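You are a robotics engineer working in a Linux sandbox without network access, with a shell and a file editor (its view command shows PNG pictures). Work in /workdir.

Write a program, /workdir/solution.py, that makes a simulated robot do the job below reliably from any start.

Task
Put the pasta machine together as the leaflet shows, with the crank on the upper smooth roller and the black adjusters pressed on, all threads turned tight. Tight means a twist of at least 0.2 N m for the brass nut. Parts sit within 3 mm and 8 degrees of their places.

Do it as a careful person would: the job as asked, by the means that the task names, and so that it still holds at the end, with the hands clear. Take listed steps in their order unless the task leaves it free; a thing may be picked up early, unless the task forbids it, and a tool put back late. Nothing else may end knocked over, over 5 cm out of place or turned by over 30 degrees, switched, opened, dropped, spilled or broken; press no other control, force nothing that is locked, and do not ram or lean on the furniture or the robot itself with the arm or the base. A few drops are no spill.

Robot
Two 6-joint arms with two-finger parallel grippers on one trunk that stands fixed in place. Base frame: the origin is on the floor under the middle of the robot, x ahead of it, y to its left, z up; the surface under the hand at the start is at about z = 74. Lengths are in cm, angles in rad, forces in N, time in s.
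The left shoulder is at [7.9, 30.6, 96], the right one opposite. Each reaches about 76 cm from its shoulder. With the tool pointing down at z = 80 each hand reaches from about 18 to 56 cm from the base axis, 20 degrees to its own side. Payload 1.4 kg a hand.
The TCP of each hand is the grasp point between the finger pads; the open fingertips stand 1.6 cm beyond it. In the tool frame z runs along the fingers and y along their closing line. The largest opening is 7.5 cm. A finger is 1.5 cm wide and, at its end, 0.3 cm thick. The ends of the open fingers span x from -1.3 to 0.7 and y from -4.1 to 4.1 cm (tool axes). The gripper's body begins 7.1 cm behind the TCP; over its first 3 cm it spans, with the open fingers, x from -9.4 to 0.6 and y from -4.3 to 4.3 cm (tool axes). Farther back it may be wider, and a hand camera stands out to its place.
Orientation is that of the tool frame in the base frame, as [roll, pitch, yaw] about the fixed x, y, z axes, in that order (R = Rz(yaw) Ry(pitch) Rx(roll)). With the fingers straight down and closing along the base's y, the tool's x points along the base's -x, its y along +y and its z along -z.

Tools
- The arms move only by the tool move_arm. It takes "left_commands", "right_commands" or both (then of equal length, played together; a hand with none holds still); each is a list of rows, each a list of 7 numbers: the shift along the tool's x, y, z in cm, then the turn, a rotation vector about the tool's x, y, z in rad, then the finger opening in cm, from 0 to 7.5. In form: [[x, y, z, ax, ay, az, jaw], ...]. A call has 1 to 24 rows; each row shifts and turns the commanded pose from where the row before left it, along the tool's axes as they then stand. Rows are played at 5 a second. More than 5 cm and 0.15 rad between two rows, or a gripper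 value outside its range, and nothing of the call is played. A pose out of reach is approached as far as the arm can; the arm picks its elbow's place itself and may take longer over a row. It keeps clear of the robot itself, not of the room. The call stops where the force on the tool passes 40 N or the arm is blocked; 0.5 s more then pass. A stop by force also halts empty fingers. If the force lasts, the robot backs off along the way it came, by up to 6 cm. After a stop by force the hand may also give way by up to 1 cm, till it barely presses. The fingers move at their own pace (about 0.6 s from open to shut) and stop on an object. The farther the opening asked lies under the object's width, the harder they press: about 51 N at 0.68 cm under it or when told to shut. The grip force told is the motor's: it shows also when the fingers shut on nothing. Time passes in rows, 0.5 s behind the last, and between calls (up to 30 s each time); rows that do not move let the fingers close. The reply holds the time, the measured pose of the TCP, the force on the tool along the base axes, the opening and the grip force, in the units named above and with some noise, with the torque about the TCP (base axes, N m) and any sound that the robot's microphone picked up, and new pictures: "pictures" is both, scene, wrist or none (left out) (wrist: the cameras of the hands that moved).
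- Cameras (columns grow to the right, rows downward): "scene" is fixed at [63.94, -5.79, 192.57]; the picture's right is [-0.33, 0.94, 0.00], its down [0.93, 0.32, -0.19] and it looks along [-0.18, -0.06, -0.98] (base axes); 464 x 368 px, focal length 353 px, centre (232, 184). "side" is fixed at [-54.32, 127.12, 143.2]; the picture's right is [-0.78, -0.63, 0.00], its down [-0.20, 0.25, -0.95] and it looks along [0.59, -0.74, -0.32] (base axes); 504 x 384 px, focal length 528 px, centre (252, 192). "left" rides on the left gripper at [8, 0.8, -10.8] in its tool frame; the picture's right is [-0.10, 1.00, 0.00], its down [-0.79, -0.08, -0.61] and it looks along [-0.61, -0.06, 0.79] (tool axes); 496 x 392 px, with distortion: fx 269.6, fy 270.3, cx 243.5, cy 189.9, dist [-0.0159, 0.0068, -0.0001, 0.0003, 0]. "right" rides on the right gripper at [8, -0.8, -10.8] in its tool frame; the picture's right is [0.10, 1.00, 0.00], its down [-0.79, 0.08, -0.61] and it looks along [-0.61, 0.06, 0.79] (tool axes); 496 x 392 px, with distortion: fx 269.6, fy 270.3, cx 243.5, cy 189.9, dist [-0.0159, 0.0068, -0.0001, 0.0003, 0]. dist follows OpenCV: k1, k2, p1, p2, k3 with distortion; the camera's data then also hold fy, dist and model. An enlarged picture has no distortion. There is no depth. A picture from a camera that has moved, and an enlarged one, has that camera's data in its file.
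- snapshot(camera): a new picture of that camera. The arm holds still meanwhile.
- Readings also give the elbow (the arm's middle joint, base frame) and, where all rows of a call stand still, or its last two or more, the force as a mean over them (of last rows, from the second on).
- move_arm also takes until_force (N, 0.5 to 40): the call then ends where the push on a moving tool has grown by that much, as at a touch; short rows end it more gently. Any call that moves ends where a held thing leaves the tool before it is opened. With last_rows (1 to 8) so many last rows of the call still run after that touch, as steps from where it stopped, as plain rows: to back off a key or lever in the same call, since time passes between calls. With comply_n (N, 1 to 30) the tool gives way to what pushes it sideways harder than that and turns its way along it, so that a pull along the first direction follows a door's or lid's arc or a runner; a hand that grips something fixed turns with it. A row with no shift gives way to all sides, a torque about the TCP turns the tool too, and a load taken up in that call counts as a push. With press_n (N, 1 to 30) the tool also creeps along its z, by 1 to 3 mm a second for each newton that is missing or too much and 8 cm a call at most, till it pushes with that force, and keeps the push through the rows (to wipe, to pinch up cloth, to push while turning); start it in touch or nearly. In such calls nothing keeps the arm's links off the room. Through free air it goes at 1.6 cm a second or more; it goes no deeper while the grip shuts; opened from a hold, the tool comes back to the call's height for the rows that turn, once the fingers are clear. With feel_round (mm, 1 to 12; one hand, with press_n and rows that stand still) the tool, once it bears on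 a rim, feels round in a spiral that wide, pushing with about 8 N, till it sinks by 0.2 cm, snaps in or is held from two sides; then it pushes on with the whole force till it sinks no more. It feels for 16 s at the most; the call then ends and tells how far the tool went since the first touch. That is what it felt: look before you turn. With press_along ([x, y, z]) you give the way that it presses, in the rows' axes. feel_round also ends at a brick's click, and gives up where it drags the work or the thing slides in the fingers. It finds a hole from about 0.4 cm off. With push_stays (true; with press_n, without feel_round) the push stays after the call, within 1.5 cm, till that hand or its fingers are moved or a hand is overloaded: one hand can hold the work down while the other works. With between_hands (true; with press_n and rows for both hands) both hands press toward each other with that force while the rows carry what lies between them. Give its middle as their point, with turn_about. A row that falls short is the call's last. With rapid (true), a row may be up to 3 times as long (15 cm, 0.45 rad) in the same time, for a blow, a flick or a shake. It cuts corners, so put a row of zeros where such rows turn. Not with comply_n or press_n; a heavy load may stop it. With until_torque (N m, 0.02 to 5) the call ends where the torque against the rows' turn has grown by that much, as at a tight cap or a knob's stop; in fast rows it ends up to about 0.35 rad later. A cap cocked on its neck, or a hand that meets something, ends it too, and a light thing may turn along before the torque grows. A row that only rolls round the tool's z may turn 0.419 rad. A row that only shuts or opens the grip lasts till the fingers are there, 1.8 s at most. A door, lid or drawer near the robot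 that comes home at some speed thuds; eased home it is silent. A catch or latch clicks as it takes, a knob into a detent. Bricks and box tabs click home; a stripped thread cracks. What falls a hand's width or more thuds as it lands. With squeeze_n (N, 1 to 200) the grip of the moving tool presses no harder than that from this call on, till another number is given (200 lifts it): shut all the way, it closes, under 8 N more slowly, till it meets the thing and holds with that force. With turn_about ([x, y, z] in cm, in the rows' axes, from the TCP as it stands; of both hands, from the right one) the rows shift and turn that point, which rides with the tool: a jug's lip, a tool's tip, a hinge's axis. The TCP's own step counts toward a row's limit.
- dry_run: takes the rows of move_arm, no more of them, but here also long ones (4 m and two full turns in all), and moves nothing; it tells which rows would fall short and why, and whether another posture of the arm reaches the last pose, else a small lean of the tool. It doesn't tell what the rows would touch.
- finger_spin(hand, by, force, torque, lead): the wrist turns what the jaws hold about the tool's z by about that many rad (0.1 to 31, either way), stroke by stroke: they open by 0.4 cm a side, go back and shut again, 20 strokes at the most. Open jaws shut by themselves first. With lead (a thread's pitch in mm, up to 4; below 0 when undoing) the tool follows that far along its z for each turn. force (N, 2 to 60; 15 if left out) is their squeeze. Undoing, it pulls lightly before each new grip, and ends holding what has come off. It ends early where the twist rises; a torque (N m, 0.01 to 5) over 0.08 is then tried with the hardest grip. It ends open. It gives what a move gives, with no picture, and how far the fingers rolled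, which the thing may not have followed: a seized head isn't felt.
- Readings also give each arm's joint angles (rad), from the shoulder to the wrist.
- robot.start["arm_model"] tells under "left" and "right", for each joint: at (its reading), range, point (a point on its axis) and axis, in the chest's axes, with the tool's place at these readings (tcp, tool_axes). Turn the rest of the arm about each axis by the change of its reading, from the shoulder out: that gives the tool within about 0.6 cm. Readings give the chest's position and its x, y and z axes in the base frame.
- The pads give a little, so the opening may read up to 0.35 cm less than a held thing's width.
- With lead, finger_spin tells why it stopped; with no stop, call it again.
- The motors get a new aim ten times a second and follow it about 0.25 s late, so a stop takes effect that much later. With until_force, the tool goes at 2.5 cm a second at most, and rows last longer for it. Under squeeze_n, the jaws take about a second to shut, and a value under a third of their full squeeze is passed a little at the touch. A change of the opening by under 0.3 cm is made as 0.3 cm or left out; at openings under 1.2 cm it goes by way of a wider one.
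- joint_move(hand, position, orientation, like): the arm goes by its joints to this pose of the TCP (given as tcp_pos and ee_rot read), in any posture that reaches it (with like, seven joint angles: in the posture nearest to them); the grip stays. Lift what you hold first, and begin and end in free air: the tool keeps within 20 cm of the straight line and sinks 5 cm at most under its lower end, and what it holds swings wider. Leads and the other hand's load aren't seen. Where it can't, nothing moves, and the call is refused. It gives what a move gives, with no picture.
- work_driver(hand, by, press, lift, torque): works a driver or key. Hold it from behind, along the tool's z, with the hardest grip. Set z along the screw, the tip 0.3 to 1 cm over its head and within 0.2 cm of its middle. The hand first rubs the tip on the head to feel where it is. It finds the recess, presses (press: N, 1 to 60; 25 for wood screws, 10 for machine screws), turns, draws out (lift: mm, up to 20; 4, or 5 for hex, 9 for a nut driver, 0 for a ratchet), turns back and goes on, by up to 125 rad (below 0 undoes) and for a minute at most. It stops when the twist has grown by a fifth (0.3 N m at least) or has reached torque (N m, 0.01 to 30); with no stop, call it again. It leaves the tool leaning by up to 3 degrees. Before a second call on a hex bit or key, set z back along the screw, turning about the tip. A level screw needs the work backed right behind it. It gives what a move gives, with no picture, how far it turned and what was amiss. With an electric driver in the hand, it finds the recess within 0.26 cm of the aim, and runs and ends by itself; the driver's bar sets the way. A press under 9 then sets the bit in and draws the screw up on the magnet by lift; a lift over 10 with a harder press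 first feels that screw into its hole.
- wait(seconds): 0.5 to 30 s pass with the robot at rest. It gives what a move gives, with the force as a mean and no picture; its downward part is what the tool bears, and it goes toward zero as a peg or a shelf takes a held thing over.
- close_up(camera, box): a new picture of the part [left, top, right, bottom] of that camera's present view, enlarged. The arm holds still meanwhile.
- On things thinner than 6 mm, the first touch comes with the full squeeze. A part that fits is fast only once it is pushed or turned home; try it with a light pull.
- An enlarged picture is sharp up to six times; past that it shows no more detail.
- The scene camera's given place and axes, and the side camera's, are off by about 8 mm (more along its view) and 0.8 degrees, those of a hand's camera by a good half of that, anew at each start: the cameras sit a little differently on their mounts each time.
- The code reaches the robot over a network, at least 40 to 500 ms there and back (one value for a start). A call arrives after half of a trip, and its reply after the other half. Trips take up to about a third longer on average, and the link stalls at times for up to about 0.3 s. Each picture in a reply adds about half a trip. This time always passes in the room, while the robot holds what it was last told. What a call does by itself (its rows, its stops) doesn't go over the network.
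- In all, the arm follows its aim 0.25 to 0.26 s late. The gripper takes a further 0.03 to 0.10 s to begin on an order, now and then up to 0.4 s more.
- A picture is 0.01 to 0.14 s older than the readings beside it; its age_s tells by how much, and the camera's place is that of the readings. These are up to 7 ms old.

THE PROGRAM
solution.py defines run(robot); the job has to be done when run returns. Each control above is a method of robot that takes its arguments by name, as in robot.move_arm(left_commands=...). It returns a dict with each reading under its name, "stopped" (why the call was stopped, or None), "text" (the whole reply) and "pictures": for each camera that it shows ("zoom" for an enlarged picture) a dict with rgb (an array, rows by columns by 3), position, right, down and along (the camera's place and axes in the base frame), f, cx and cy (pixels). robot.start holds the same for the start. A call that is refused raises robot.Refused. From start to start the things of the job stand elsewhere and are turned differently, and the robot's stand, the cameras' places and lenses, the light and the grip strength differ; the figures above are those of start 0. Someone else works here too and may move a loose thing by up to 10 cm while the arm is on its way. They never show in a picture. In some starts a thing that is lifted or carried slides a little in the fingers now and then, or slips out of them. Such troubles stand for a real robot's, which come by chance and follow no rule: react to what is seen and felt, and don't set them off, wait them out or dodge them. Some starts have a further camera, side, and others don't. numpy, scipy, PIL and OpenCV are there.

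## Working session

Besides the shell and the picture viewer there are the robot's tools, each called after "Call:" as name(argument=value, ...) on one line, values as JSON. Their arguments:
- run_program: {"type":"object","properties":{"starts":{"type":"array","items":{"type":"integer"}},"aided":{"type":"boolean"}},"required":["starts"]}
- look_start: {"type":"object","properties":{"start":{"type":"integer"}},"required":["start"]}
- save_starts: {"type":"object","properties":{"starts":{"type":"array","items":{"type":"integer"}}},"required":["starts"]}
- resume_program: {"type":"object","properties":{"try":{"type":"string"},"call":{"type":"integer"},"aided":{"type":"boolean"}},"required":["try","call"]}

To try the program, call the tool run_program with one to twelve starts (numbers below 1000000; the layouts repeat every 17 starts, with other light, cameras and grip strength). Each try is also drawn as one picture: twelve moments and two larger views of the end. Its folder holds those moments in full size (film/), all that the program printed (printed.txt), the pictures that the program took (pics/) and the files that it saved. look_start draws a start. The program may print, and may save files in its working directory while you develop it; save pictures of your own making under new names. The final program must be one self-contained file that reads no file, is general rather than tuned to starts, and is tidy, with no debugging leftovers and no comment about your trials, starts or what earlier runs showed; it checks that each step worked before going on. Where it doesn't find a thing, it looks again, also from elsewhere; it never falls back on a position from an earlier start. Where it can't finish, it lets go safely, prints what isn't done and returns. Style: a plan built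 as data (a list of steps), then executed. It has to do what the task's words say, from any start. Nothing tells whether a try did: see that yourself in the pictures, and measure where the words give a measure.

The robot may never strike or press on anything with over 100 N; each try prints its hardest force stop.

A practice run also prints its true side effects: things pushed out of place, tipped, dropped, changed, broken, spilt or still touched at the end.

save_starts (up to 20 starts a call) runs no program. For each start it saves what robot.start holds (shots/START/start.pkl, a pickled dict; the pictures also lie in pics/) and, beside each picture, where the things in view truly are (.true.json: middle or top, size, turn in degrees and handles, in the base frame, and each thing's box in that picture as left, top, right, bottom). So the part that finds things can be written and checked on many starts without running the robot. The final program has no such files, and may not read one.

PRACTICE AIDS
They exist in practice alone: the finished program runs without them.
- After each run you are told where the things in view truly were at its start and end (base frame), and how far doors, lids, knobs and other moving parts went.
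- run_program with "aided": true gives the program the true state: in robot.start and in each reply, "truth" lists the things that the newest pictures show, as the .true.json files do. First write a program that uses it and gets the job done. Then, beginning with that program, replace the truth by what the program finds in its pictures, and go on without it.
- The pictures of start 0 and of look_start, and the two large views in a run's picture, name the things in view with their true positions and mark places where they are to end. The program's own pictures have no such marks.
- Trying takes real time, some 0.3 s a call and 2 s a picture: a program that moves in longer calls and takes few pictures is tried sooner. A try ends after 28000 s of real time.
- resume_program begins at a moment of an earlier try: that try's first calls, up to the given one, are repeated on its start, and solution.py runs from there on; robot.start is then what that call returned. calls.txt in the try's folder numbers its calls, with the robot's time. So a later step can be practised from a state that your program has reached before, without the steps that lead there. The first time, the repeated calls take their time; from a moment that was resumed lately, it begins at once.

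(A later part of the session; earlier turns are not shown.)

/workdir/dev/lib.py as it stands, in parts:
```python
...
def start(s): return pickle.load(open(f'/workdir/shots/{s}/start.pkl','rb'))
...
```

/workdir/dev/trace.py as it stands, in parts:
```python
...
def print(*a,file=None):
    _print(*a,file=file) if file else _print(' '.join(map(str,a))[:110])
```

```bash
cd /workdir; cat src/n_job.py src/o_run.py src/a_geom.py src/b_kin.py dev/trace.py
```

```text
# ---------------------------------------------------------------- getting the table ready

def look_over_table(world, choice=0):
    clear_the_view(world, choice)
    world.survey()


def learn_arms(world):
    for arm in world.arms.values():
        calibrate(world, arm, 6)


def swept_by(world, T):
    """The patch of table over which the base slides to this pose."""
    plate = BASE.shape.hulls[0]
    return np.vstack([apply(between(world.machine, T, s), plate) for s in (0, 0.5, 1)])


def in_the_way(world, T, things):
    patch = cv2.convexHull(swept_by(world, T)[:, :2].astype(np.float32))
    depth = lambda t: max(cv2.pointPolygonTest(patch, p[:2].tolist(), True) for p in apply(t.T, t.shape.outline))
    return [t for t in things if depth(t) > -1.6]


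def rod_reach(world, T):
    """How far the farther rod is from the shoulder on its side."""
    rods = apply(T, [(-ROD, 0, 0), (ROD, 0, 0)])[:, :2]
    return max(np.linalg.norm(rods - arm.kin.root[:2], axis=1).min() for arm in world.arms.values())


def choose_berth(world):
    """A place for the base where a hand can stand straight over each rod, with little in the way."""
    racks, parts = [t for t in world.loose() if not t.kind.grips], [t for t in world.loose() if t.kind.grips]
    floor = Floor(world, [(t.shape, t.T) for t in racks])
    facing = math.copysign(QUARTER, heading(world.machine))
    places = [pose((x, y, world.level), rot(EZ * (facing + a * DEG))) for x in range(37, 47, 2) for y in np.arange(-9, 10, 1.5) for a in (-12, -6, 0, 6, 12)]

    def price(T):
        room = floor.room(apply(T, BASE.shape.outline)).min()
        return (20 * len(in_the_way(world, T, racks)) + len(in_the_way(world, T, parts)) + 6 / (room + 0.1)
                + 0.6 * max(0, rod_reach(world, T) - 41) + 0.05 * abs(wrap(heading(T) - facing)) / DEG)

    return min((T for T in places if rod_reach(world, T) < 44.5), key=price)


def slide_base(world):
    """Takes the base by its two rods and slides it to its berth."""
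    base = Thing(Sighting(BASE, world.machine, None, 1.0))
    ends = [Station(world, base, T, way=(0, 0, 0.1)) for T in (world.machine, world.berth)]
    obstacles = [world.obstacles(), Solids([(BASE.shape, world.berth)])]
    holds = {}
    for h, arm in enumerate(world.arms.values()):
        own = np.array([apply(world.machine, g.T[:3, 3])[1] * arm.kin.side < world.machine[1, 3] * arm.kin.side for g in BASE.grips])
        for end, solids in zip(ends, obstacles):
            end.check(solids, [(h, 0, g) for g in np.flatnonzero(own & np.isfinite(end.costs[h, 0]))])
        costs = np.where(own, ends[0].costs[h, 0] + ends[1].costs[h, 0], np.inf)
        if not np.isfinite(costs.min()):
            raise Trouble(f"the {arm.hand} hand cannot get at the base")
        holds[arm] = BASE.grips[costs.argmin()].T
    for arm, hold in holds.items():
        travel(world, arm, world.machine @ hold @ shift(z=-STAND_OFF), 3.5, rest=2)
        look_at_machine(world, arm)
        arm.reach(world.machine @ hold, 0.3, tries=2)
    for arm in holds:
        close_fingers(arm, 0.8)
        if arm.width < 0.3:
            raise Trouble(f"the {arm.hand} hand missed its rod")
    rods = {arm: apply(inv(arm.tool), apply(world.machine @ hold, (0, 0, 0))) for arm, hold in holds.items()}
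    holds = {arm: inv(world.machine) @ arm.tool for arm in holds}
    now, pull = world.machine, dict.fromkeys(holds, 0.0)
    for _ in range(4):
        count = math.ceil(gap(now, world.berth)[0] / 0.7 + 12 * gap(now, world.berth)[1]) + 2
        rows = {}
        for arm, hold in holds.items():
            path = arm.kin.solve(np.array([between(now, world.berth, (k + 1) / count) @ hold for k in range(count)]))[0]
            pull[arm] += 2.5
            way = (world.berth @ hold - now @ hold)[:3, 3]
            rows[arm] = arm.rows(arm.aims(path, pull[arm] * way / max(1.0, np.linalg.norm(way)))[0])
        play_together(rows)
        now = pose_from_pair([apply(hold, rods[arm]) for arm, hold in holds.items()], [apply(arm.tool, rods[arm]) for arm in holds], world.level)
        trace("slide", now[:3, 3], heading(now) / DEG, [arm.reply[arm.hand + "_wrist_force"] for arm in holds])
        if gap(now, world.berth)[0] < 0.8 and gap(now, world.berth)[1] < 3 * DEG:
            break
    world.calibration.machine = now
    world.calibration.loosen(0.6, 2)
    for arm in holds:
        arm.relax()
    for arm in holds:
        let_go(world, arm, 3.5)
    world.berth = None


def pose_from_pair(own, found, level):
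    """The pose on the table that takes two points of a body to where they were found."""
    angle = lambda pair: math.atan2(*(pair[1] - pair[0])[1::-1])
    R = rot(EZ * (angle(found) - angle(own)))
    return pose((*(np.mean(found, 0) - R @ np.mean(own, 0))[:2], level), R)


def bring_base_near(world):
    for _ in range(3):
        if rod_reach(world, world.machine) < 45:
            return
        world.berth = choose_berth(world)
        trace("berth", world.berth[:3, 3], heading(world.berth) / DEG)
        for thing in in_the_way(world, world.berth, [t for t in world.loose() if t.kind.grips]):
            set_aside(world, thing)
        checkpoint(world, "cleared")
        slide_base(world)
        look_over_table(world)
    raise Trouble("the base does not come within reach")


def gather(world):
    """Fetches forward the parts that the growing machine would cut off from the hands."""
    for thing in [t for t in world.loose() if t.kind.grips and t.kind is not FRAME]:
        last = max(k for k, seat in enumerate(SEATS) if seat.kind is thing.kind)
        gone = {seat.kind for seat in SEATS[:last]} - {thing.kind}
        built = [(seat.kind.shape, world.machine @ seat.T) for seat in SEATS[:last]]
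        is_open = lambda more: Station(world, thing, thing.T).is_open(world.obstacles([thing] + [t for t in world.loose() if t.kind in gone], more))
        if not is_open(built) and is_open([]):
            set_aside(world, thing)
# ---------------------------------------------------------------- the plan

class Step:
    def __init__(self, goal, action, seat=None):
        self.goal, self.action, self.seat = goal, action, seat

    def take(self, world):
        self.action(world, *([self.seat] if self.seat else []))


def make_plan():
    fastenings = {NUT: ("tighten", tighten), ADJUSTER: ("press home", press_home), CRANK: ("settle", settle_crank)}
    plan = [Step("find the parts", look_over_table),
            Step("learn the errors of the arms", learn_arms),
            Step("bring the base within reach", bring_base_near),
            Step("gather the far parts", gather)]
    for seat in SEATS:
        plan.append(Step(f"fit {seat.name}", install, seat))
        if seat.kind in fastenings:
            verb, action = fastenings[seat.kind]
            plan.append(Step(f"{verb} {seat.name}", action, seat))
    return plan + [Step("draw the hands back", draw_back)]


def draw_back(world):
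    for arm in world.arms.values():
        park(world, arm)


def get_clear(world):
    """Takes the strain off the arms, and empty fingers away from whatever they touch."""
    reply = world.robot.wait(seconds=0.5)
    for arm in world.arms.values():
        arm.note(reply)
        if arm.held and arm.width < 0.25:
            world.forget(arm.held)
            arm.held, arm.load = None, 0.0
        room = clearance(world, arm, arm.tool, arm.width, world.obstacles())[0]
        if not arm.held and room < 0.5:
            let_go(world, arm, max(arm.jaw, arm.width + RELEASE))
        elif arm.adrift and room < 2:
            arm.glide(moved(arm.tool, (0, 0, 3)), 0.9, free=False)


def give_up(world, left):
    """Puts down what the hands hold, draws them back and says what is not done."""
    try:
        get_clear(world)
        for arm in world.arms.values():
            if arm.held:
                put_away(world, arm)
        draw_back(world)
    except (Trouble, world.robot.Refused) as trouble:
        print(f"while letting go: {trouble}")
    print("not done: " + "; ".join(step.goal for step in left))


MOST_SETBACKS = 5


def run(robot):
    world, plan = World(robot), make_plan()
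    carry_out(world, plan, set())


def carry_out(world, plan, done):
    setbacks, upset = dict.fromkeys(plan, 0), False
    while left := [step for step in plan if step not in done or step.seat not in (None, *world.filled)]:
        step = left[0]
        done -= set(left)
        if setbacks[step] == MOST_SETBACKS:
            return give_up(world, left)
        try:
            if upset:
                get_clear(world)
                look_over_table(world, max(0, setbacks[step] - 1))
                upset = False
                continue
            trace("STEP", step.goal)
            step.take(world)
            done.add(step)
            checkpoint(world, [plan.index(s) for s in done])
        except (Trouble, world.robot.Refused, ArithmeticError, ValueError, IndexError) as trouble:
            print(f"{step.goal}: {trouble}")
            trace("TROUBLE", trouble, "" if isinstance(trouble, Trouble) else traceback.format_exc())
            setbacks[step] += 1
            upset = True
    print("the pasta machine is put together")
"""Assembles the pasta machine with two arms, guided by the scene camera and the hand cameras."""
import copy
import itertools
import math
import time

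import cv2
import numpy as np
from scipy import ndimage
from scipy.spatial.transform import Rotation


class Trouble(Exception):
    """A step did not work out."""


# ---------------------------------------------------------------- poses (4x4 matrices, cm)

HANDS = ("left", "right")
EX, EY, EZ = np.eye(3)
DEG = math.pi / 180


def unit(v):
    v = np.asarray(v, float)
    return v / (np.linalg.norm(v, axis=-1, keepdims=True) + 1e-12)


def rot(vector):
    return cv2.Rodrigues(np.array(vector, float))[0]


def rotvec(R):
    return Rotation.from_matrix(R[:3, :3]).as_rotvec()


def pose(p=(0, 0, 0), R=None):
    T = np.eye(4)
    T[:3, 3] = p
    if R is not None:
        T[:3, :3] = R
    return T


def turn(axis, angle):
    return pose(R=rot(np.asarray(axis, float) * angle))


def shift(x=0.0, y=0.0, z=0.0):
    return pose((x, y, z))


def inv(T):
    return pose(-T[:3, :3].T @ T[:3, 3], T[:3, :3].T)


def apply(T, points):
    return np.asarray(points, float) @ T[:3, :3].T + T[:3, 3]


def moved(T, by):
    return pose(T[:3, 3] + by, T[:3, :3])


def gap(A, B):
    """Distance and angle between two poses."""
    cos = (np.trace(A[:3, :3].T @ B[:3, :3]) - 1) / 2
    return float(np.linalg.norm(A[:3, 3] - B[:3, 3])), math.acos(min(1.0, max(-1.0, cos)))


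def between(A, B, s):
    return pose(A[:3, 3] + s * (B[:3, 3] - A[:3, 3]), A[:3, :3] @ rot(s * rotvec(A[:3, :3].T @ B[:3, :3])))


def heading(T, axis=0):
    return math.atan2(T[1, axis], T[0, axis])


def wrap(angle):
    return (angle + math.pi) % (2 * math.pi) - math.pi


def tool_pose(p, yaw=0.0, pitch=0.0, roll=0.0):
    """Fingers down, camera on the near side; pitch tips the fingers forward, roll tips them sideways."""
    return pose(p, rot(EZ * yaw) @ rot(EX * roll) @ rot(-EY * pitch) @ np.diag([-1.0, 1.0, -1.0]))
# ---------------------------------------------------------------- arm kinematics

class Kinematics:
    """Closed-form model of one arm: swivel, shoulder, elbow, wrist pitch, wrist roll, tool spin."""

    UPPER, FORE, FORE_BEND = 26.4, math.hypot(24.5, 6.0), math.atan2(24.5, 6.0)
    OUTSET, NECK, REACH, CRANK = 2.0, 7.4, 16.63, 4.4
    HOME = np.diag([-1.0, 1.0, -1.0])

    def __init__(self, start, hand):
        model = start["arm_model"][hand]
        chest = np.array(start["chest position"], float)
        self.root = np.array([model["point"][0][0], model["point"][0][1], model["point"][1][2]]) + chest
        self.side = -1.0 if hand == "left" else 1.0
        self.limits = np.array([model["range"][i] for i in (0, 1, 3, 4, 5, 6)])

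    def solve(self, T):
        """Joint angles (n, 6), the margin to the nearest limit in rad, and elbow and wrist points."""
        T = np.asarray(T).reshape(-1, 4, 4)
        R = T[:, :3, :3]
        centre = T[:, :3, 3] - self.REACH * R[:, :, 2] - self.CRANK * R[:, :, 0] - self.root
        swivel = np.arctan2(centre[:, 1], centre[:, 0])
        c, s = np.cos(swivel)[:, None], np.sin(swivel)[:, None]
        B = R @ self.HOME
        M0, M1, M2 = c * B[:, 0] + s * B[:, 1], c * B[:, 1] - s * B[:, 0], B[:, 2]
        pitch = np.arctan2(M0[:, 2], M2[:, 2])
        roll = -np.arcsin(np.clip(M1[:, 2], -1, 1))
        spin = np.arctan2(M1[:, 0], M1[:, 1])
        r = np.hypot(centre[:, 0], centre[:, 1]) - self.OUTSET + self.NECK * np.sin(pitch)
        z = centre[:, 2] + self.NECK * np.cos(pitch)
        span = np.hypot(r, z)
        cos = (span ** 2 - self.UPPER ** 2 - self.FORE ** 2) / (2 * self.UPPER * self.FORE)
        bend = np.arccos(np.clip(cos, -1, 1))
        shoulder = np.arctan2(r, z) - np.arctan2(self.FORE * np.sin(bend), self.UPPER + self.FORE * np.cos(bend))
        elbow = bend - self.FORE_BEND + math.pi / 2
        q = np.stack([self.side * swivel, shoulder, elbow, pitch - shoulder - elbow + math.pi,
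                      math.pi / 2 - self.side * roll, -self.side * spin], 1)
        margin = np.minimum(q - self.limits[:, 0], self.limits[:, 1] - q).min(1)
        margin = np.minimum(margin, np.where(cos < 1, bend - 0.25, -0.25 - (span - self.UPPER - self.FORE) / 10))
        out = np.concatenate([c, s, 0 * c], 1)
        joint = lambda radius, height: self.root + (radius[:, None] + self.OUTSET) * out + height[:, None] * EZ
        points = np.stack([joint(self.UPPER * np.sin(shoulder), self.UPPER * np.cos(shoulder)), joint(r, z),
                           centre + self.root], 1)
        return q, margin, points

    def margin(self, T):
        return self.solve(T)[1]

    def chain(self, q):
        """The tool's pose, and a point on each joint's axis and the axis."""
        pitch = q[1] + q[2] + q[3] - math.pi
        fore = q[1] + q[2] - math.pi / 2 + self.FORE_BEND
        swivel = rot(EZ * self.side * q[0])
        out, across = swivel[:, 0], swivel[:, 1]
        shoulder = self.root + self.OUTSET * out
        elbow = shoulder + self.UPPER * (math.sin(q[1]) * out + math.cos(q[1]) * EZ)
        wrist = elbow + self.FORE * (math.sin(fore) * out + math.cos(fore) * EZ)
        neck = swivel @ rot(EY * pitch)
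        centre = wrist - self.NECK * neck[:, 2]
        R = neck @ rot(EX * self.side * (math.pi / 2 - q[4])) @ rot(-EZ * self.side * q[5]) @ self.HOME
        axes = np.array([self.side * EZ, across, across, across, -self.side * neck[:, 0], self.side * R[:, 2]])
        T = pose(centre + self.REACH * R[:, 2] + self.CRANK * R[:, 0], R)
        return T, np.array([self.root, shoulder, elbow, wrist, centre, centre]), axes

    def forward(self, q):
        return self.chain(q)[0]

    def jacobian(self, q, point):
        """Shift of a point that rides on the tool, and the turn, per rad of each joint (6 x 6)."""
        _, origins, axes = self.chain(q)
        return np.vstack([np.cross(axes, point - origins).T, axes.T])

    def holding_torque(self, q):
        """What the motors give to carry the arm's own weight, in N m."""
        T, origins, axes = self.chain(q)
        masses = ((1, 1.2, (origins[1] + origins[2]) / 2), (2, 0.85, (origins[2] + origins[3]) / 2), (3, 0.45, origins[3]),
                  (4, 0.4, origins[4]), (5, 0.7, apply(T, (-self.CRANK, 0, -10))))
        return sum((np.arange(6) <= link) * np.cross(axes, at - origins)[:, 2] * mass * 0.0981 for link, mass, at in masses)


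def read_pose(reply, hand):
    return pose(reply[hand + "_tcp_pos"], Rotation.from_euler("xyz", reply[hand + "_ee_rot"]).as_matrix())


def read_joints(reply, hand):
    return np.array(reply[hand + "_joint angles"], float)[[0, 1, 3, 4, 5, 6]]
import pickle, sys, os, traceback
np.set_printoptions(precision=2,suppress=True,linewidth=200)
cv2.setNumThreads(1)
_LOG=open('log.txt','w',buffering=1); _REC=open('rec.pkl','wb'); _T0=time.time(); _N=[0,0,0.0]
def trace(*a): print('c%d p%d t%.0f'%tuple(_N),*a,file=_LOG)
def record(*a): pickle.dump(a,_REC); _REC.flush()
class Counted:
    def __init__(s,r): s.r=r; s.start=r.start; s.Refused=r.Refused
    def __getattr__(s,n):
        def call(**k):
            _N[0]+=1; out=getattr(s.r,n)(**k); _N[1]+=bool(out.get('pictures')); _N[2]=out.get('time',_N[2])
            odd=[l for l in out.get('text','').split('\n') if l and not l.startswith(('time','left_','right_','chest','stops so','left joints','right joints','picture','zoom','camera'))]
            if odd and n!='close_up' and n!='snapshot': trace('TEXT',odd,repr(out.get('heard')))
            return out
        return call
def _names():
    d={id(v):k for k,v in globals().items() if isinstance(v,(type,Kind,Shape)) and getattr(v,'__module__',__name__)==__name__}
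    d.update({id(v.shape):k+'.shape' for k,v in globals().items() if isinstance(v,Kind)}); d.update({id(s):'SEATS[%d]'%k for k,s in enumerate(SEATS)}); return d
def checkpoint(world,tag):
    if isinstance(tag,list): world._done=tag; tag=len(tag)
    names=_names()
    class P(pickle.Pickler):
        def persistent_id(s,o): return 'ROBOT' if o is world.robot else names.get(id(o))
        def reducer_override(s,o):
            return (getattr,(type(o),'__new__')) if False else NotImplemented
    with open('state_%d.pkl'%_N[0],'wb') as f: P(f,protocol=1).dump(world)
    trace('CHECKPOINT',tag,'real %.0f cpu %.0f'%(time.time()-_T0,time.process_time()))
def restore(robot,f):
    class U(pickle.Unpickler):
        def persistent_load(s,n): return robot if n=='ROBOT' else eval(n)
    return U(open(f,'rb')).load()
_run=run
def main(robot): _run(robot)
def resume(robot,f):
    world=restore(robot,f); plan=make_plan(); carry_out(world,plan,{plan[k] for k in world._done})
def run(robot):
    try: main(Counted(robot))
    except Exception: trace(traceback.format_exc()); print('CRASH')
    import resource; trace('END real %.0f cpu %.0f rss %d'%(time.time()-_T0,time.process_time(),resource.getrusage(0).ru_maxrss/1024))
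def snap(tag,view,bodies):
    os.makedirs('ov',exist_ok=True); im=view.rgb[:,:,::-1].copy(); bl=Solids((b.shape,b.T) for b in bodies)
    for b in bodies:
        if b.matched:
            e=view.visible(b.shape,b.T,bl,250)
            for p in view.project(apply(b.T,e[:,:3])): cv2.circle(im,(int(p[0]*8),int(p[1]*8)),5,(255,255,0),-1,cv2.LINE_AA,3)
    cv2.imwrite('ov/%04d_%s.jpg'%(_N[0],tag.replace(' ','_')),im)
    names=_names()
    pickle.dump(dict(rgb=cv2.imencode('.jpg',view.rgb,[cv2.IMWRITE_JPEG_QUALITY,96,cv2.IMWRITE_JPEG_SAMPLING_FACTOR,cv2.IMWRITE_JPEG_SAMPLING_FACTOR_444])[1],f=view.f,c=view.c,size=view.size,T=view.T,
        bodies=[(names.get(id(b.shape)) or b.shape.solid_list,b.T,b.matched) for b in bodies]),open('ov/%04d_%s.pkl'%(_N[0],tag.replace(' ','_')),'wb'))
def record_view(v):
    w=copy.copy(v); w.maps={}; w.paints=None; d=dict(w.__dict__); d['rgb']=cv2.imencode('.jpg',v.rgb,[cv2.IMWRITE_JPEG_QUALITY,97,cv2.IMWRITE_JPEG_SAMPLING_FACTOR,cv2.IMWRITE_JPEG_SAMPLING_FACTOR_444])[1]
    pickle.dump(d,open('view_%d.pkl'%_N[0],'wb'))
_print=print
def print(*a,file=None):
    _print(*a,file=file) if file else _print(' '.join(map(str,a))[:110])
```

```bash
cd /workdir; cat src/f_find.py src/c_shape.py
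```

```text
# ---------------------------------------------------------------- finding things by paint and edges

def stitch(whole, tiles):
    """One large picture from enlarged tiles, each brought to the brightness of the whole."""
    zoom = tiles[0]["f"] / whole["f"]
    size = tuple(int(n * zoom) for n in whole["rgb"].shape[1::-1])
    cx, cy = whole["cx"] * zoom, whole["cy"] * zoom
    grow = np.array([[zoom, 0, (zoom - 1) / 2], [0, zoom, (zoom - 1) / 2]])
    coarse = cv2.warpAffine(whole["rgb"], grow, size, flags=cv2.INTER_CUBIC)
    out = coarse.copy()
    for tile in tiles:
        place = np.array([[1, 0, cx - tile["cx"]], [0, 1, cy - tile["cy"]]])
        under = cv2.warpAffine(coarse, place, tile["rgb"].shape[1::-1], flags=cv2.WARP_INVERSE_MAP)
        gain = np.median((under[::4, ::4] + 1.0) / (tile["rgb"][::4, ::4] + 1.0), axis=(0, 1))
        cv2.warpAffine(np.clip(tile["rgb"] * gain, 0, 255).astype(np.uint8), place, size, out, cv2.INTER_LINEAR, cv2.BORDER_TRANSPARENT)
    return dict(tiles[0], rgb=out, cx=cx, cy=cy)


def add_paints(view, level, white=0.5):
    """Gives the view one map for each paint, judged against the colour that the table has near each pixel."""
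    shrink = max(2.0, view.size[0] / 200)
    small = np.log(cv2.resize(view.rgb, None, fx=1 / shrink, fy=1 / shrink, interpolation=cv2.INTER_AREA).astype(np.float32) + 4)
    hue = small[..., ::2] - small[..., 1:2]
    green = hue[(hue.max(2) < -0.03) & (hue.sum(2) < -0.18) & (small[..., 1] > 3.2)]
    typical = np.median(green, 0) if len(green) > 50 else np.array([-0.2, -0.16])
    weight = cv2.erode((np.linalg.norm(hue - typical, axis=2) < 0.11).astype(np.float32), np.ones((3, 3)))
    sigma = min(40.0, 4.5 * view.scale(view.on_level(view.size / 2, level)) / shrink)
    for _ in range(2):
        overall = (small * weight[..., None]).sum((0, 1)) / max(weight.sum(), 1)
        field = cv2.GaussianBlur((small - overall) * weight[..., None], (0, 0), sigma)
        field = overall + field / (cv2.GaussianBlur(weight, (0, 0), sigma)[..., None] + 1e-3)
        rest = small - field
        weight = ((np.linalg.norm(rest[..., ::2] - rest[..., 1:2], axis=2) < 0.1) & (np.abs(rest[..., 1]) < 0.3)).astype(np.float32)
    r, g, b = (np.log(cv2.GaussianBlur(view.rgb[..., k].astype(np.float32), (0, 0), 1.0) + 4)
               - cv2.resize(np.ascontiguousarray(field[..., k], np.float32), tuple(view.size)) for k in range(3))
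    light, red, blue = (r + g + b) / 3, r - g, b - g
    rise = lambda x, low, high: np.clip((x - low) / (high - low), 0, 1)
    near = lambda x, y, radius: rise(np.hypot(red - x, blue - y), 1.5 * radius, 0.7 * radius)
    neutral, glare = near(0.2, 0.16, 0.13), rise(view.rgb.min(2).astype(np.float32), 235, 250)
    view.paints = np.zeros((7, *light.shape), np.uint8)
    view.paints[TABLE] = 255 * near(0, 0, 0.1)
    view.paints[STEEL] = 255 * np.maximum(neutral * rise(light, -0.25, 0.15), glare)
    view.paints[WHITE] = 255 * np.maximum(neutral * rise(light, white - 0.15, white + 0.15), glare)
    view.paints[BLACK] = 255 * near(0.2, 0.18, 0.16) * rise(light, 0.05, -0.3)
    brass = rise(red, 0.1, 0.2) * rise(red, 0.7, 0.55) * rise(blue, -0.05, -0.2)
    dazzling = rise(view.rgb[..., 1].astype(np.float32), 215, 235) * rise(cv2.blur(brass, (2 * round(sigma * shrink / 4) + 1,) * 2), 0.03, 0.07)
    view.paints[BRASS] = 255 * np.maximum(brass, dazzling)
    view.paints[RED] = 255 * rise(red, 0.55, 0.72)
    view.paints[WOOD] = 255 * near(0.42, 0.04, 0.14)
    return view


def paint_match(view, shape, T, shifts=((0, 0),), blockers=None):
    """Share of the shape's spots that show their paint, for each pixel shift."""
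    points, paints = apply(T, shape.spots), shape.paints
    weights = 1 / np.sqrt(np.bincount(paints)[paints])
    whole = weights.sum()
    if blockers is not None:
        shown = ~blockers.hidden(view.T[:3, 3], points) & view.inside(view.project(points), 0)
        points, paints, weights = points[shown], paints[shown], weights[shown]
    x, y = np.moveaxis(np.clip(np.round(view.project(points)[:, None] + shifts), 0, view.size - 1).astype(int), 2, 0)
    return weights @ view.paints[paints[:, None], y, x] / 255 / max(weights.sum(), 0.5 * whole)


class Sighting:
    """A pose at which a picture seems to show a thing of some kind."""

    def __init__(self, kind, T, cov, score):
        self.kind, self.T, self.cov, self.score = kind, T, cov, score
        self.centre = apply(T, kind.shape.centre)


def reversed_pose(T, centre):
    return nudge(T, np.array([0, 0, 0, 0, 0, math.pi]), centre)


def locate(view, shape, T, cov, centre, others, widely=True):
    """The best fit of one shape among others that may hide it, given a prior round T."""
    hiding, bodies = [Body(s, P, matched=False) for s, P in others], []
    for start in [T] + (scatter(view, shape, T, cov, centre, others) if widely else []):
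        body = Body(shape, Unknown(T, cov, centre))
        body.where.T = start
        fit([(view, None)], [body] + hiding, (9, 6, 4, 3, 2) if start is T else (5, 4, 3, 2))
        bodies.append(body)
    return max(bodies, key=lambda body: body.support - 0.003 * body.where.strain)


def judge(view, kind, T, cov, others, widely=False):
    """Fits one thing into a view, starting at T, and rates how well edges and paint agree."""
    shape = kind.shape
    middle = apply(T, shape.centre)
    part = view.crop(middle, 1.4 * shape.radius + 1.5 + 1.5 * widely, max(14.0 + 12 * widely, 90 / shape.radius))
    near = [(s, P) for s, P in others if np.linalg.norm(apply(P, s.centre) - middle) < s.radius + shape.radius + 12]
    body = locate(part, shape, T, cov, middle, near, widely)
    paint = paint_match(part, shape, body.T, blockers=Solids(near))[0]
    shown = body.seen / max(1, len(part.visible(shape, body.T, Solids([(shape, body.T)]))))
    score = body.support * min(1.0, 0.2 + 0.35 * widely + paint) * min(1.0, 0.5 + shown) - 0.002 * body.where.strain
    return Sighting(kind, body.T, body.where.cov, score)


def sweep(view, kind, rests, middle, level, reach):
    """The likeliest poses round a point over all headings and ways of resting, best first."""
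    shape = kind.shape
    part = view.crop(middle, shape.radius * 1.2 + reach, max(3.0, min(12.0, 40 / shape.radius)))
    scale, found = part.scale(middle), []
    blur = 3 if shape.radius * scale > 30 else 2
    for number, rest in rests:
        count = max(1, round(rest.turns * min(10.0, shape.radius * scale / (1.4 * blur))))
        for yaw in np.arange(count) * rest.turns / count:
            T = turn(EZ, yaw) @ rest.T
            centre = apply(T, shape.centre) + (0, 0, level)
            T = moved(T, part.on_level(part.project(middle), centre[2]) - centre + (0, 0, level))
            edges = shape.contour(apply(inv(T), part.T[:3, 3]))
            edges = edges[np.linspace(0, len(edges) - 1, 90).astype(int)]
            shifts, score = part.slide(*part.normals(apply(T, edges[:, :3]), edges[:, 3:] @ T[:3, :3].T), int(reach * scale) + blur, blur)
            score = score * (0.2 + paint_match(part, shape, T, shifts))
            k = score.argmax()
            step = part.on_level(part.project(middle) + shifts[k], centre[2]) - part.on_level(part.project(middle), centre[2])
            found.append((score[k], number, yaw, moved(T, step)))
    found.sort(key=lambda item: -item[0])
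    kept = []
    for item in found:
        if all(item[1] != other[1] or abs(wrap(item[2] - other[2])) > 0.4 for other in kept) and item[0] > 0.75 * found[0][0]:
            kept.append(item)
    return [(score, number, T) for score, number, _, T in kept]


def erase(view, placed):
    """Takes the paints of known things out of a view, so that nothing else is made of them."""
    for shape, T in placed:
        covered = cv2.dilate(view.mask([(shape, T)]).astype(np.uint8), np.ones((3, 3))) > 0
        for paint in {*shape.paints, *([WHITE] if STEEL in shape.paints else [])}:
            view.paints[paint][covered] = 0


def search(view, kind, level, others, wanted, allowed, on_table, every_rest=False):
    """Up to `wanted` sightings of a kind among the pixels that `allowed` marks."""
    shape = kind.shape
    shrink = max(1.0, view.scale(view.on_level(view.size / 2, level)) / 5)
    small = lambda image: cv2.resize(image, None, fx=1 / shrink, fy=1 / shrink, interpolation=cv2.INTER_AREA)
    grown = lambda mask: cv2.dilate(small(mask.astype(np.uint8) * 255), np.ones((3, 3))) > 0
    paint = small(view.paints[shape.paints[0]]) / 255 * small(allowed.astype(np.uint8))
    paint[grown(view.mask((s, T) for s, T in others if s.paints[0] != WOOD))] = 0
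    rests = list(enumerate(kind.rests if every_rest else kind.rests[:1]))
    found = []
    for _ in range(2 * wanted + 14):
        density = cv2.GaussianBlur(paint, (0, 0), 4 * kind.girth)
        y, x = np.unravel_index(density.argmax(), density.shape)
        if density[y, x] < 0.22 or sum(s.score > 0.7 for s in found) >= wanted:
            break
        middle = view.on_level((np.array([x, y]) + 0.5) * shrink, level + apply(kind.rests[0].T, shape.centre)[2])
        around = others + [(shape, s.T) for s in found if s.score > 0.6]
        guesses = [g for g in sweep(view, kind, rests, middle, level, max(1.2, 0.85 * shape.radius))[:2 + len(rests)] if g[0] > 0.3]
        tries = [judge(view, kind, T, kind.rests[n].spread(T, 1.5), around) for _, n, T in guesses]
        best = max(tries, key=lambda s: s.score, default=None)
        if best is not None and kind.rests[0].turns > 4:
            back = reversed_pose(best.T, best.centre)
            best = max(best, judge(view, kind, back, kind.rests[0].spread(back, 1.0), around), key=lambda s: s.score)
        cv2.circle(paint, (int(x), int(y)), round(5 * max(1.5, 0.4 * shape.radius)), 0, -1)
        if best is not None and best.score > 0.4 and on_table(best.centre):
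            found.append(best)
            if best.score > 0.6:
                paint[grown(view.mask([(shape, best.T)]))] = 0
    kept = []
    for sighting in sorted(found, key=lambda s: -s.score):
        taken = Solids([(s, T) for s, T in others if s.paints[0] != WOOD] + [(shape, s.T) for s in kept])
        if np.mean(taken.distance(apply(sighting.T, shape.spots)) < 0) < 0.3:
            kept.append(sighting)
    return kept[:wanted]
# ---------------------------------------------------------------- shapes: solids and the edges a camera sees

TABLE, STEEL, WHITE, BLACK, BRASS, RED, WOOD = range(7)
AXIS_FRAME = [np.roll(np.eye(3), -(k + 1), axis=1) for k in range(3)]


class Shape:
    """A rigid body as boxes and cylinders (for hiding and clearance) and sampled edges (for matching)."""

    def __init__(self, spacing=0.2):
        self.spacing = spacing
        self.solid_list, self.edge_list, self.cones, self.spot_list = [], [], [], []

    def tint(self, paint, x=0.0, y=0.0, z=0.0):
        """A grid of points at which pictures show this paint."""
        grid = np.stack(np.meshgrid(x, y, z, paint), -1).reshape(-1, 4)
        self.spot_list.append(grid.astype(float))
        return self

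    def block(self, x, y, z):
        low, high = np.array([x, y, z], float).T
        self.solid_list.append((pose((low + high) / 2), np.abs(high - low) / 2, False))
        return self

    def line(self, a, b, n1, n2, count=None, soft=False):
        """An edge between faces with these normals; a soft (rounded) one shows only against the background."""
        a, b = np.array(a, float), np.array(b, float)
        count = count or max(1, round(np.linalg.norm(b - a) / self.spacing))
        s = (np.arange(count)[:, None] + 0.5) / count
        rest = np.tile(np.concatenate([unit(b - a), unit(n1), unit(n2), [soft]]), (count, 1))
        self.edge_list.append(np.hstack([a + s * (b - a), rest]))
        return self

    def prism(self, axis, outline, low, high, caps=(True, True), sides=True, soft=False):
        """Edges of a counter-clockwise outline drawn out along an axis."""
        F = AXIS_FRAME[axis]
        points = np.array(outline, float)
        after = np.roll(points, -1, 0)
        normals = [F @ (d[1], -d[0], 0) for d in unit(after - points)]
        for i, (a, b) in enumerate(zip(points, after)):
            for level, sign, shown in zip((low, high), (-1, 1), caps):
                if shown:
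                    self.line(F @ (*a, level), F @ (*b, level), normals[i], sign * F[:, 2], soft=soft)
            if sides:
                self.line(F @ (*a, low), F @ (*a, high), normals[i - 1], normals[i], soft=soft)
        return self

    def box(self, x, y, z, **which):
        self.prism(2, [(x[0], y[0]), (x[1], y[0]), (x[1], y[1]), (x[0], y[1])], *z, **which)
        return self.block(x, y, z)

    def circle(self, axis, centre, level, radius, n1=(0, 1), n2=(1, 0), soft=False):
        """A rim; the normals of its two faces are given as (radial, axial)."""
        F = AXIS_FRAME[axis]
        count = max(14, round(6 * radius / self.spacing))
        a = np.arange(count) * 2 * math.pi / count
        radial = np.outer(np.cos(a), F[:, 0]) + np.outer(np.sin(a), F[:, 1])
        faces = [unit(n[0] * radial + n[1] * F[:, 2]) for n in (n1, n2)]
        self.edge_list.append(np.hstack([F @ (*centre, level) + radius * radial, np.cross(F[:, 2], radial), *faces,
                                         np.full((count, 1), soft)]))
        return self

    def rod(self, axis, centre, low, high, radius, rims=(True, True), outline=True, bevel=0.0):
        F = AXIS_FRAME[axis]
        self.solid_list.append((pose(F @ (*centre, (low + high) / 2), F), np.array([radius, radius, (high - low) / 2]), True))
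        if outline:
            self.cones.append((F @ (*centre, low + bevel), F @ (*centre, high - bevel), radius))
        for level, sign, shown in zip((low, high), (-1, 1), rims):
            if shown and bevel:
                self.circle(axis, centre, level, radius - bevel, (0, sign), (1, sign))
                self.circle(axis, centre, level - sign * bevel, radius, (1, sign), (1, 0))
            elif shown:
                self.circle(axis, centre, level, radius, (0, sign))
        return self

    def hole(self, axis, centre, level, radius, sign=1):
        return self.circle(axis, centre, level, radius, (0, sign), (0, sign))

    def finish(self):
        self.edges = np.vstack(self.edge_list) if self.edge_list else np.zeros((0, 13))
        spots = np.vstack(self.spot_list or [np.zeros((0, 4))])
        self.spots, self.paints = spots[:, :3], spots[:, 3].astype(int)
        self.frames = np.array([s[0] for s in self.solid_list])
        self.halves = np.array([s[1] for s in self.solid_list])
        self.round = np.array([s[2] for s in self.solid_list])
        ring = np.arange(12) * math.pi / 6
        corners = np.array([(x, y, z) for x in (-1, 1) for y in (-1, 1) for z in (-1, 1)])
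        barrel = np.array([(math.cos(a), math.sin(a), z) for a in ring for z in (-1, 1)])
        self.hulls = [apply(T, (barrel if is_round else corners) * half) for T, half, is_round in self.solid_list]
        self.corners = np.vstack(self.hulls)
        self.centre = (self.corners.min(0) + self.corners.max(0)) / 2
        self.radius = float(np.linalg.norm(self.corners - self.centre, axis=1).max())
        self.outline = self.surface(1.5)
        return self

    def surface(self, spacing):
        """Points over the solids, close enough together for clearance checks."""
        points = []
        for T, half, is_round in self.solid_list:
            grid = np.stack(np.meshgrid(*(np.linspace(-1, 1, 1 + min(20, math.ceil(2 * h / spacing))) for h in half)), -1).reshape(-1, 3)
            grid = grid[np.abs(grid).max(1) == 1]
            if is_round:
                grid[:, :2] /= np.maximum(1, np.hypot(grid[:, :1], grid[:, 1:2]))
            points.append(apply(T, grid * half))
        points = np.vstack(points)
        return points[np.unique(np.round(points / (0.6 * spacing)), axis=0, return_index=True)[1]]

    def contour(self, eye):
        """Points and directions of the edges that face an eye at this place (in the shape's own frame)."""
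        sight = unit(eye - self.edges[:, :3])
        facing = np.stack([(sight * self.edges[:, k:k + 3]).sum(1) for k in (6, 9)])
        found = [self.edges[(facing.max(0) > 0.08) & ((facing.min(0) < 0.05) | (self.edges[:, 12] == 0)), :6]]
        for a, b, radius in self.cones:
            along = unit(b - a)
            across = eye - a - along * ((eye - a) @ along)
            far = np.linalg.norm(across)
            if far > 1.5 * radius:
                count = max(2, round(np.linalg.norm(b - a) / self.spacing))
                axis = a + (np.arange(count)[:, None] + 0.5) / count * (b - a)
                cos = radius / far
                for sign in (-1, 1):
                    offset = radius * (cos * across + sign * math.sqrt(1 - cos * cos) * np.cross(along, across)) / far
                    found.append(np.hstack([axis + offset, np.tile(along, (count, 1))]))
        return np.vstack(found)


class Solids:
    """The solids of several placed shapes, for line-of-sight and distance questions."""

    def __init__(self, placed):
        placed = list(placed)
        self.frames = np.concatenate([T @ shape.frames for shape, T in placed] or [np.zeros((0, 4, 4))])
        self.halves = np.concatenate([shape.halves for shape, _ in placed] or [np.zeros((0, 3))])
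        self.round = np.concatenate([shape.round for shape, _ in placed] or [np.zeros(0, bool)])
        self.size = np.linalg.norm(self.halves, axis=1)

    def hidden(self, eye, points, slack=0.12):
        """Which of the points lie behind a solid as seen from the eye."""
        rays = points - eye
        length = np.linalg.norm(rays, axis=1)
        rays = rays / length[:, None]
        offset = self.frames[:, :3, 3] - eye
        depth = offset @ rays.T
        near = (offset ** 2).sum(1)[:, None] - depth ** 2 < self.size[:, None] ** 2
        solid, ray = np.nonzero(near & (depth - self.size[:, None] < length))
        R = self.frames[solid, :3, :3]
        o, d = np.einsum("nij,ni->nj", R, -offset[solid]), np.einsum("nij,ni->nj", R, rays[ray])
        half = np.maximum(self.halves[solid] - 0.03, 0.01)
        d[np.abs(d) < 1e-9] = 1e-9
        t1, t2 = (-half - o) / d, (half - o) / d
        enter, leave = np.minimum(t1, t2).max(1), np.maximum(t1, t2).min(1)
        a, b = (d[:, :2] ** 2).sum(1), (o[:, :2] * d[:, :2]).sum(1)
        root = b * b - a * ((o[:, :2] ** 2).sum(1) - half[:, 0] ** 2)
        is_round, spread = self.round[solid], np.sqrt(np.maximum(root, 0))
        enter = np.where(is_round, np.maximum(enter, (-b - spread) / a), enter)
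        leave = np.where(is_round, np.minimum(leave, (-b + spread) / a), leave)
        out = np.zeros(len(points), bool)
        out[ray[(enter < leave) & (leave > 0) & (enter < length[ray] - slack)]] = True
        return out

    def distance(self, points, within=4.0):
        """Signed distance from each point to the nearest solid, capped at `within`."""
        out = np.full(len(points), float(within))
        if not len(points):
            return out
        low, high = points.min(0) - within, points.max(0) + within
        extent = np.einsum("nij,nj->ni", np.abs(self.frames[:, :3, :3]), self.halves)
        first, last = self.frames[:, :3, 3] - extent, self.frames[:, :3, 3] + extent
        for k in np.flatnonzero((first < high).all(1) & (last > low).all(1)):
            q = np.abs((points - self.frames[k, :3, 3]) @ self.frames[k, :3, :3])
            if self.round[k]:
                q = np.stack([np.hypot(q[:, 0], q[:, 1]), q[:, 2]], 1) - self.halves[k, 1:]
            else:
                q = q - self.halves[k]
            outside = np.maximum(q, 0)
            out = np.minimum(out, np.sqrt(np.einsum("ij,ij->i", outside, outside)) + np.minimum(q.max(1), 0))
        return out
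```

```bash
cd /workdir; cat runs/039_*/log.txt runs/038_*/log.txt | grep TEXT | sed -E 's/^c[0-9]+ p[0-9]+ t[0-9]+ //; s/[0-9]+(\.[0-9]+)?/N/g' | sort | uniq -c | sort -rn | cut -c1-330 | head -20; grep -n "def visible" -A16 src/e_view.py; grep -n "class View" -A22 src/e_view.py
```

```text
     10 TEXT ['right hand out of reach, approached as far as the arm can: row N (row N: the arm is stretched; short by N cm and N rad)'] None
      5 TEXT ['stopped in row N (left hand): the held thing left the tool; the commanded pose is now the measured one'] None
      3 TEXT ['the right upper arm leant on something, up to N N'] None
      2 TEXT ['heard: thud'] 'thud'
      2 TEXT ['heard: thud', 'stopped in row N (left hand): the held thing left the tool; the commanded pose is now the measured one'] 'thud'
      1 TEXT ['stopped in row N (right hand): the force on the tool passed its limit at N N (the readings are from after the stop); the commanded pose is now the measured one'] None
      1 TEXT ['heard: thud, thud'] 'thud, thud'
      1 TEXT ['heard: thud', 'stopped in row N (right hand): the held thing left the tool; the commanded pose is now the measured one'] 'thud'
      1 TEXT ["right hand out of reach, approached as far as the arm can: row N (row N: the arm would meet the robot's body; short by N cm and N rad)"] None
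86:    def visible(self, shape, T, blockers, most=700, border=3):
87-        """Edge points of a shape (own frame) that this picture should show."""
88-        edges = shape.contour(apply(inv(T), self.T[:3, 3]))
89-        points = apply(T, edges[:, :3])
90-        pixels = self.project(points)
91-        run = np.linalg.norm(self.project(points + 0.1 * edges[:, 3:] @ T[:3, :3].T) - pixels, axis=1) * 10
92-        keep = self.inside(pixels, border) & ((points - self.T[:3, 3]) @ self.T[:3, 2] > 2)
93-        share = np.minimum(1, run * shape.spacing / 3.0) * keep
94-        share *= min(1.0, 1.6 * most / max(share.sum(), 1))
95-        keep = np.diff(np.floor(np.cumsum(share)), prepend=0) > 0
96-        edges, points = edges[keep], points[keep]
97-        return edges[~blockers.hidden(self.T[:3, 3], points)]
98-
99-    def normals(self, points, directions):
100-        pixels = self.project(points)
101-        along = unit(self.project(points + 0.02 * directions) - pixels)
102-        return pixels, along[:, ::-1] * (-1, 1)
21:class View:
22-    """One picture as a pinhole image, with the camera's pose as it is believed to be."""
23-
24-    BINS = 12
25-
26-    def __init__(self, picture, T=None):
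27-        self.rgb = np.ascontiguousarray(picture["rgb"][:, :, :3])
28-        self.f = np.array([picture["f"], picture.get("fy", picture["f"])], float)
29-        self.c = np.array([picture["cx"], picture["cy"]], float) - 0.5
30-        if np.any(picture.get("dist", 0)):
31-            K = np.array([[self.f[0], 0, self.c[0]], [0, self.f[1], self.c[1]], [0, 0, 1]])
32-            self.rgb = cv2.undistort(self.rgb, K, np.array(picture["dist"], float))
33-        self.size = np.array(self.rgb.shape[1::-1])
34-        self.stated = camera_pose(picture)
35-        self.T = self.stated if T is None else T
36-        self.maps, self.paints = {}, None
37-
38-    @property
39-    def tones(self):
40-        if "tones" not in self.maps:
41-            r, g, b = cv2.split(np.log(cv2.GaussianBlur(self.rgb.astype(np.float32), (0, 0), 0.8) + 14))
42-            self.maps["tones"] = cv2.merge([(r + g + b) / 3, 1.3 * (r - g), 0.7 * ((r + g) / 2 - b)])
43-        return self.maps["tones"]
```

```bash
cd /workdir; grep -E "leant|meet the robot|stretched" runs/039_*/log.txt runs/038_*/log.txt | sed -E 's/right hand out of reach, approached as far as the arm can//' | cut -c1-170
```

```text
runs/039_start45/log.txt:c287 p89 t623 TEXT [": row 12 (row 12: the arm would meet the robot's body; short by 0.4 cm and 0.017 rad)"] None
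runs/039_start47/log.txt:c189 p69 t339 TEXT [': row 1 (row 1: the arm is stretched; short by 1.1 cm and 0.017 rad)'] None
runs/039_start47/log.txt:c194 p71 t343 TEXT [': row 1 (row 1: the arm is stretched; short by 4.3 cm and 0.052 rad)'] None
runs/039_start47/log.txt:c210 p84 t357 TEXT [': row 3 (row 3: the arm is stretched; short by 2.5 cm and 0.052 rad)'] None
runs/039_start47/log.txt:c212 p85 t359 TEXT [': row 5 (row 5: the arm is stretched; short by 4.6 cm and 0.07 rad)'] None
runs/039_start47/log.txt:c214 p85 t365 TEXT [': row 4 (row 4: the arm is stretched; short by 1.2 cm and 0.017 rad)'] None
runs/039_start47/log.txt:c221 p85 t387 TEXT [': row 3 (row 3: the arm is stretched; short by 4.5 cm and 0.087 rad)'] None
runs/039_start47/log.txt:c222 p85 t389 TEXT [': row 1 (row 1: the arm is stretched; short by 2.3 cm and 0.035 rad)'] None
runs/039_start47/log.txt:c226 p86 t426 TEXT [': row 5 (row 5: the arm is stretched; short by 3.5 cm and 0.07 rad)'] None
runs/039_start47/log.txt:c241 p98 t439 TEXT [': row 1 (row 1: the arm is stretched; short by 3.9 cm and 0.07 rad)'] None
runs/039_start47/log.txt:c246 p99 t476 TEXT [': row 2 (row 2: the arm is stretched; short by 4.7 cm and 0.087 rad)'] None
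runs/038_start39/log.txt:c121 p58 t258 TEXT ['the right upper arm leant on something, up to 5 N'] None
runs/038_start39/log.txt:c122 p58 t263 TEXT ['the right upper arm leant on something, up to 5 N'] None
runs/038_start39/log.txt:c162 p88 t327 TEXT ['the right upper arm leant on something, up to 4 N'] None
```

```bash
cd /workdir; grep -E "^c(11[4-9]|12[0-3]|16[0-3]) " runs/038_start39/log.txt | cut -c1-200; grep -E "^c(28[2-9]) " runs/039_start45/log.txt | cut -c1-200; python3 - <<'E'
import pickle,numpy as np
np.set_printoptions(precision=2,suppress=True)
for r in ['038_start39']:
    f=open(f'/workdir/runs/{r}/rec.pkl','rb'); out=[]
    try:
        while 1: out.append(pickle.load(f))
    except EOFError: pass
    qs=np.array([a[2] for a in out if a[0]=='friction' and a[1]=='right'])
    print(qs[np.argsort(qs[:,1])[:3]], qs[np.argsort(-qs[:,1])[:3]], qs[np.argsort(-np.abs(qs[:,0]))[:3]],qs[np.argsort(-qs[:,2])[:3]])
s=pickle.load(open('/workdir/shots/0/start.pkl','rb')); print(np.array(s['arm_model']['right']['range']))
E
```

```text
c119 p57 t240 sight None support 0.89 seen 869 strain 0.0 [ 0.05 -0.01  0.01] [ 0.01  0.03 -0.  ]
c119 p57 t240 survey gear guard [([64.1, -4.6, 79.3], 165, np.float64(0.88))]
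c119 p57 t240 survey side frame [([58.9, -35.9, 79.6], 99, np.float64(0.87))]
c119 p57 t240 survey ribbed roller [([46.9, 22.4, 76.0], -95, np.float64(0.67)), ([33.4, 23.5, 75.9], -96, np.float64(0.62))]
c119 p57 t240 survey smooth roller [([40.4, 22.9, 75.9], -95, np.float64(0.75)), ([57.8, 29.5, 75.5], 97, np.float64(0.72))]
c119 p57 t240 survey top bar [([40.8, -25.4, 75.5], 60, np.float64(0.82)), ([38.1, -31.7, 75.5], -125, np.float64(0.81))]
c119 p57 t240 survey crank [([42.5, -43.2, 74.9], 120, np.float64(0.68))]
c119 p57 t240 survey slide block [([53.5, -19.9, 74.8], 58, np.float64(0.86)), ([34.2, -18.1, 74.8], 51, np.float64(0.85)), ([60.9, 13.1, 74.8], 109, np.float64(0.79)), ([66.4, 6.6, 74.8], 35, np.floa
c119 p57 t240 survey brass nut [([31.9, -41.5, 74.8], 0, np.float64(0.94)), ([33.7, 5.4, 74.8], 0, np.float64(0.91))]
c119 p57 t240 survey adjuster [([59.1, -49.7, 75.0], -100, np.float64(0.82)), ([39.8, -52.3, 75.0], -150, np.float64(0.74))]
c119 p57 t240 survey roller rack [([43.5, 23.3, 75.3], 85, np.float64(0.79))]
c119 p57 t240 survey frame rack [([58.4, -33.1, 74.7], 99, np.float64(0.78))]
c119 p57 t240 survey bar rack [([39.8, -28.9, 74.5], 55, np.float64(0.82))]
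c119 p57 t240 STEP fit the side frame at the guard end
c120 p58 t240 held side frame support 0.88 seen 166 [-0.05 -0.01  0.06] [0.42 0.08 0.38] width 1.39
c121 p58 t258 TEXT ['the right upper arm leant on something, up to 5 N'] None
c122 p58 t263 TEXT ['the right upper arm leant on something, up to 5 N'] None
c123 p59 t263 sight right support 0.00 seen 0 strain 0.0 [0. 0. 0.] [0. 0. 0.]
c123 p59 t263 sight right support 0.00 seen 0 strain 0.0 [ 0.  0. -0.] [0. 0. 0.]
c160 p88 t306 held side frame support 0.89 seen 170 [-0.03  0.   -0.03] [-0.14 -0.35  0.03] width 1.39
c162 p88 t327 TEXT ['the right upper arm leant on something, up to 4 N'] None
c163 p89 t327 sight right support 0.00 seen 0 strain 0.0 [-0.  0.  0.] [0. 0. 0.]
c163 p89 t327 sight right support 0.00 seen 0 strain 0.0 [0. 0. 0.] [0. 0. 0.]
c282 p88 t614   move -1.2 [-0.05  0.18  0.  ] 0.0 -> [-0.11  0.38 -0.02] [ 1.    0.26 -0.05] [-0.3, -0.4, 12.2]
c286 p89 t618 measure slide block support 0.79 seen 116 [-0.02  0.   -0.13] [-0.07 -0.29  0.13]
c286 p89 t618 CHECKPOINT 11 real 603 cpu 53
c286 p89 t618 STEP fit the rear slide block at the crank end
c287 p89 t623 TEXT ["right hand out of reach, approached as far as the arm can: row 12 (row 12: the arm would meet the robot's body; short by 0.4 cm and 0.017 rad)"] None
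c288 p90 t623 thing slide block score 0.86 [-0.07  0.21  0.17] turn 0.5 [32.    2.7  74.78]
c288 p90 t623 pick right slide block off 0.27 0.5 room 1.09 margin 0.95
[[ 1.46 -0.39  2.04  1.4   1.55  0.01]
 [ 1.46 -0.38  2.02  1.38  1.55  0.  ]
 [ 1.01 -0.36  2.01  1.38  1.54  0.01]] [[ 0.21  0.88  0.84  1.27  1.   -0.37]
 [ 0.6   0.78  1.66  0.71  1.55 -1.08]
 [-0.28  0.76  1.53  0.14  1.35 -0.22]] [[ 1.46 -0.39  2.04  1.4   1.55  0.01]
 [ 1.46 -0.38  2.02  1.38  1.55  0.  ]
 [ 1.01 -0.36  2.01  1.38  1.54  0.01]] [[ 0.5   0.45  2.15 -0.26  1.92  0.35]
 [ 0.79  0.15  2.05  0.37  1.89  1.15]
 [ 1.46 -0.39  2.04  1.4   1.55  0.01]]
[[-2.58  3.02]
 [-1.54  2.06]
 [ 0.    0.  ]
 [ 0.03  3.05]
 [-1.54  1.54]
 [ 0.03  3.11]
 [-2.06  2.06]]
```

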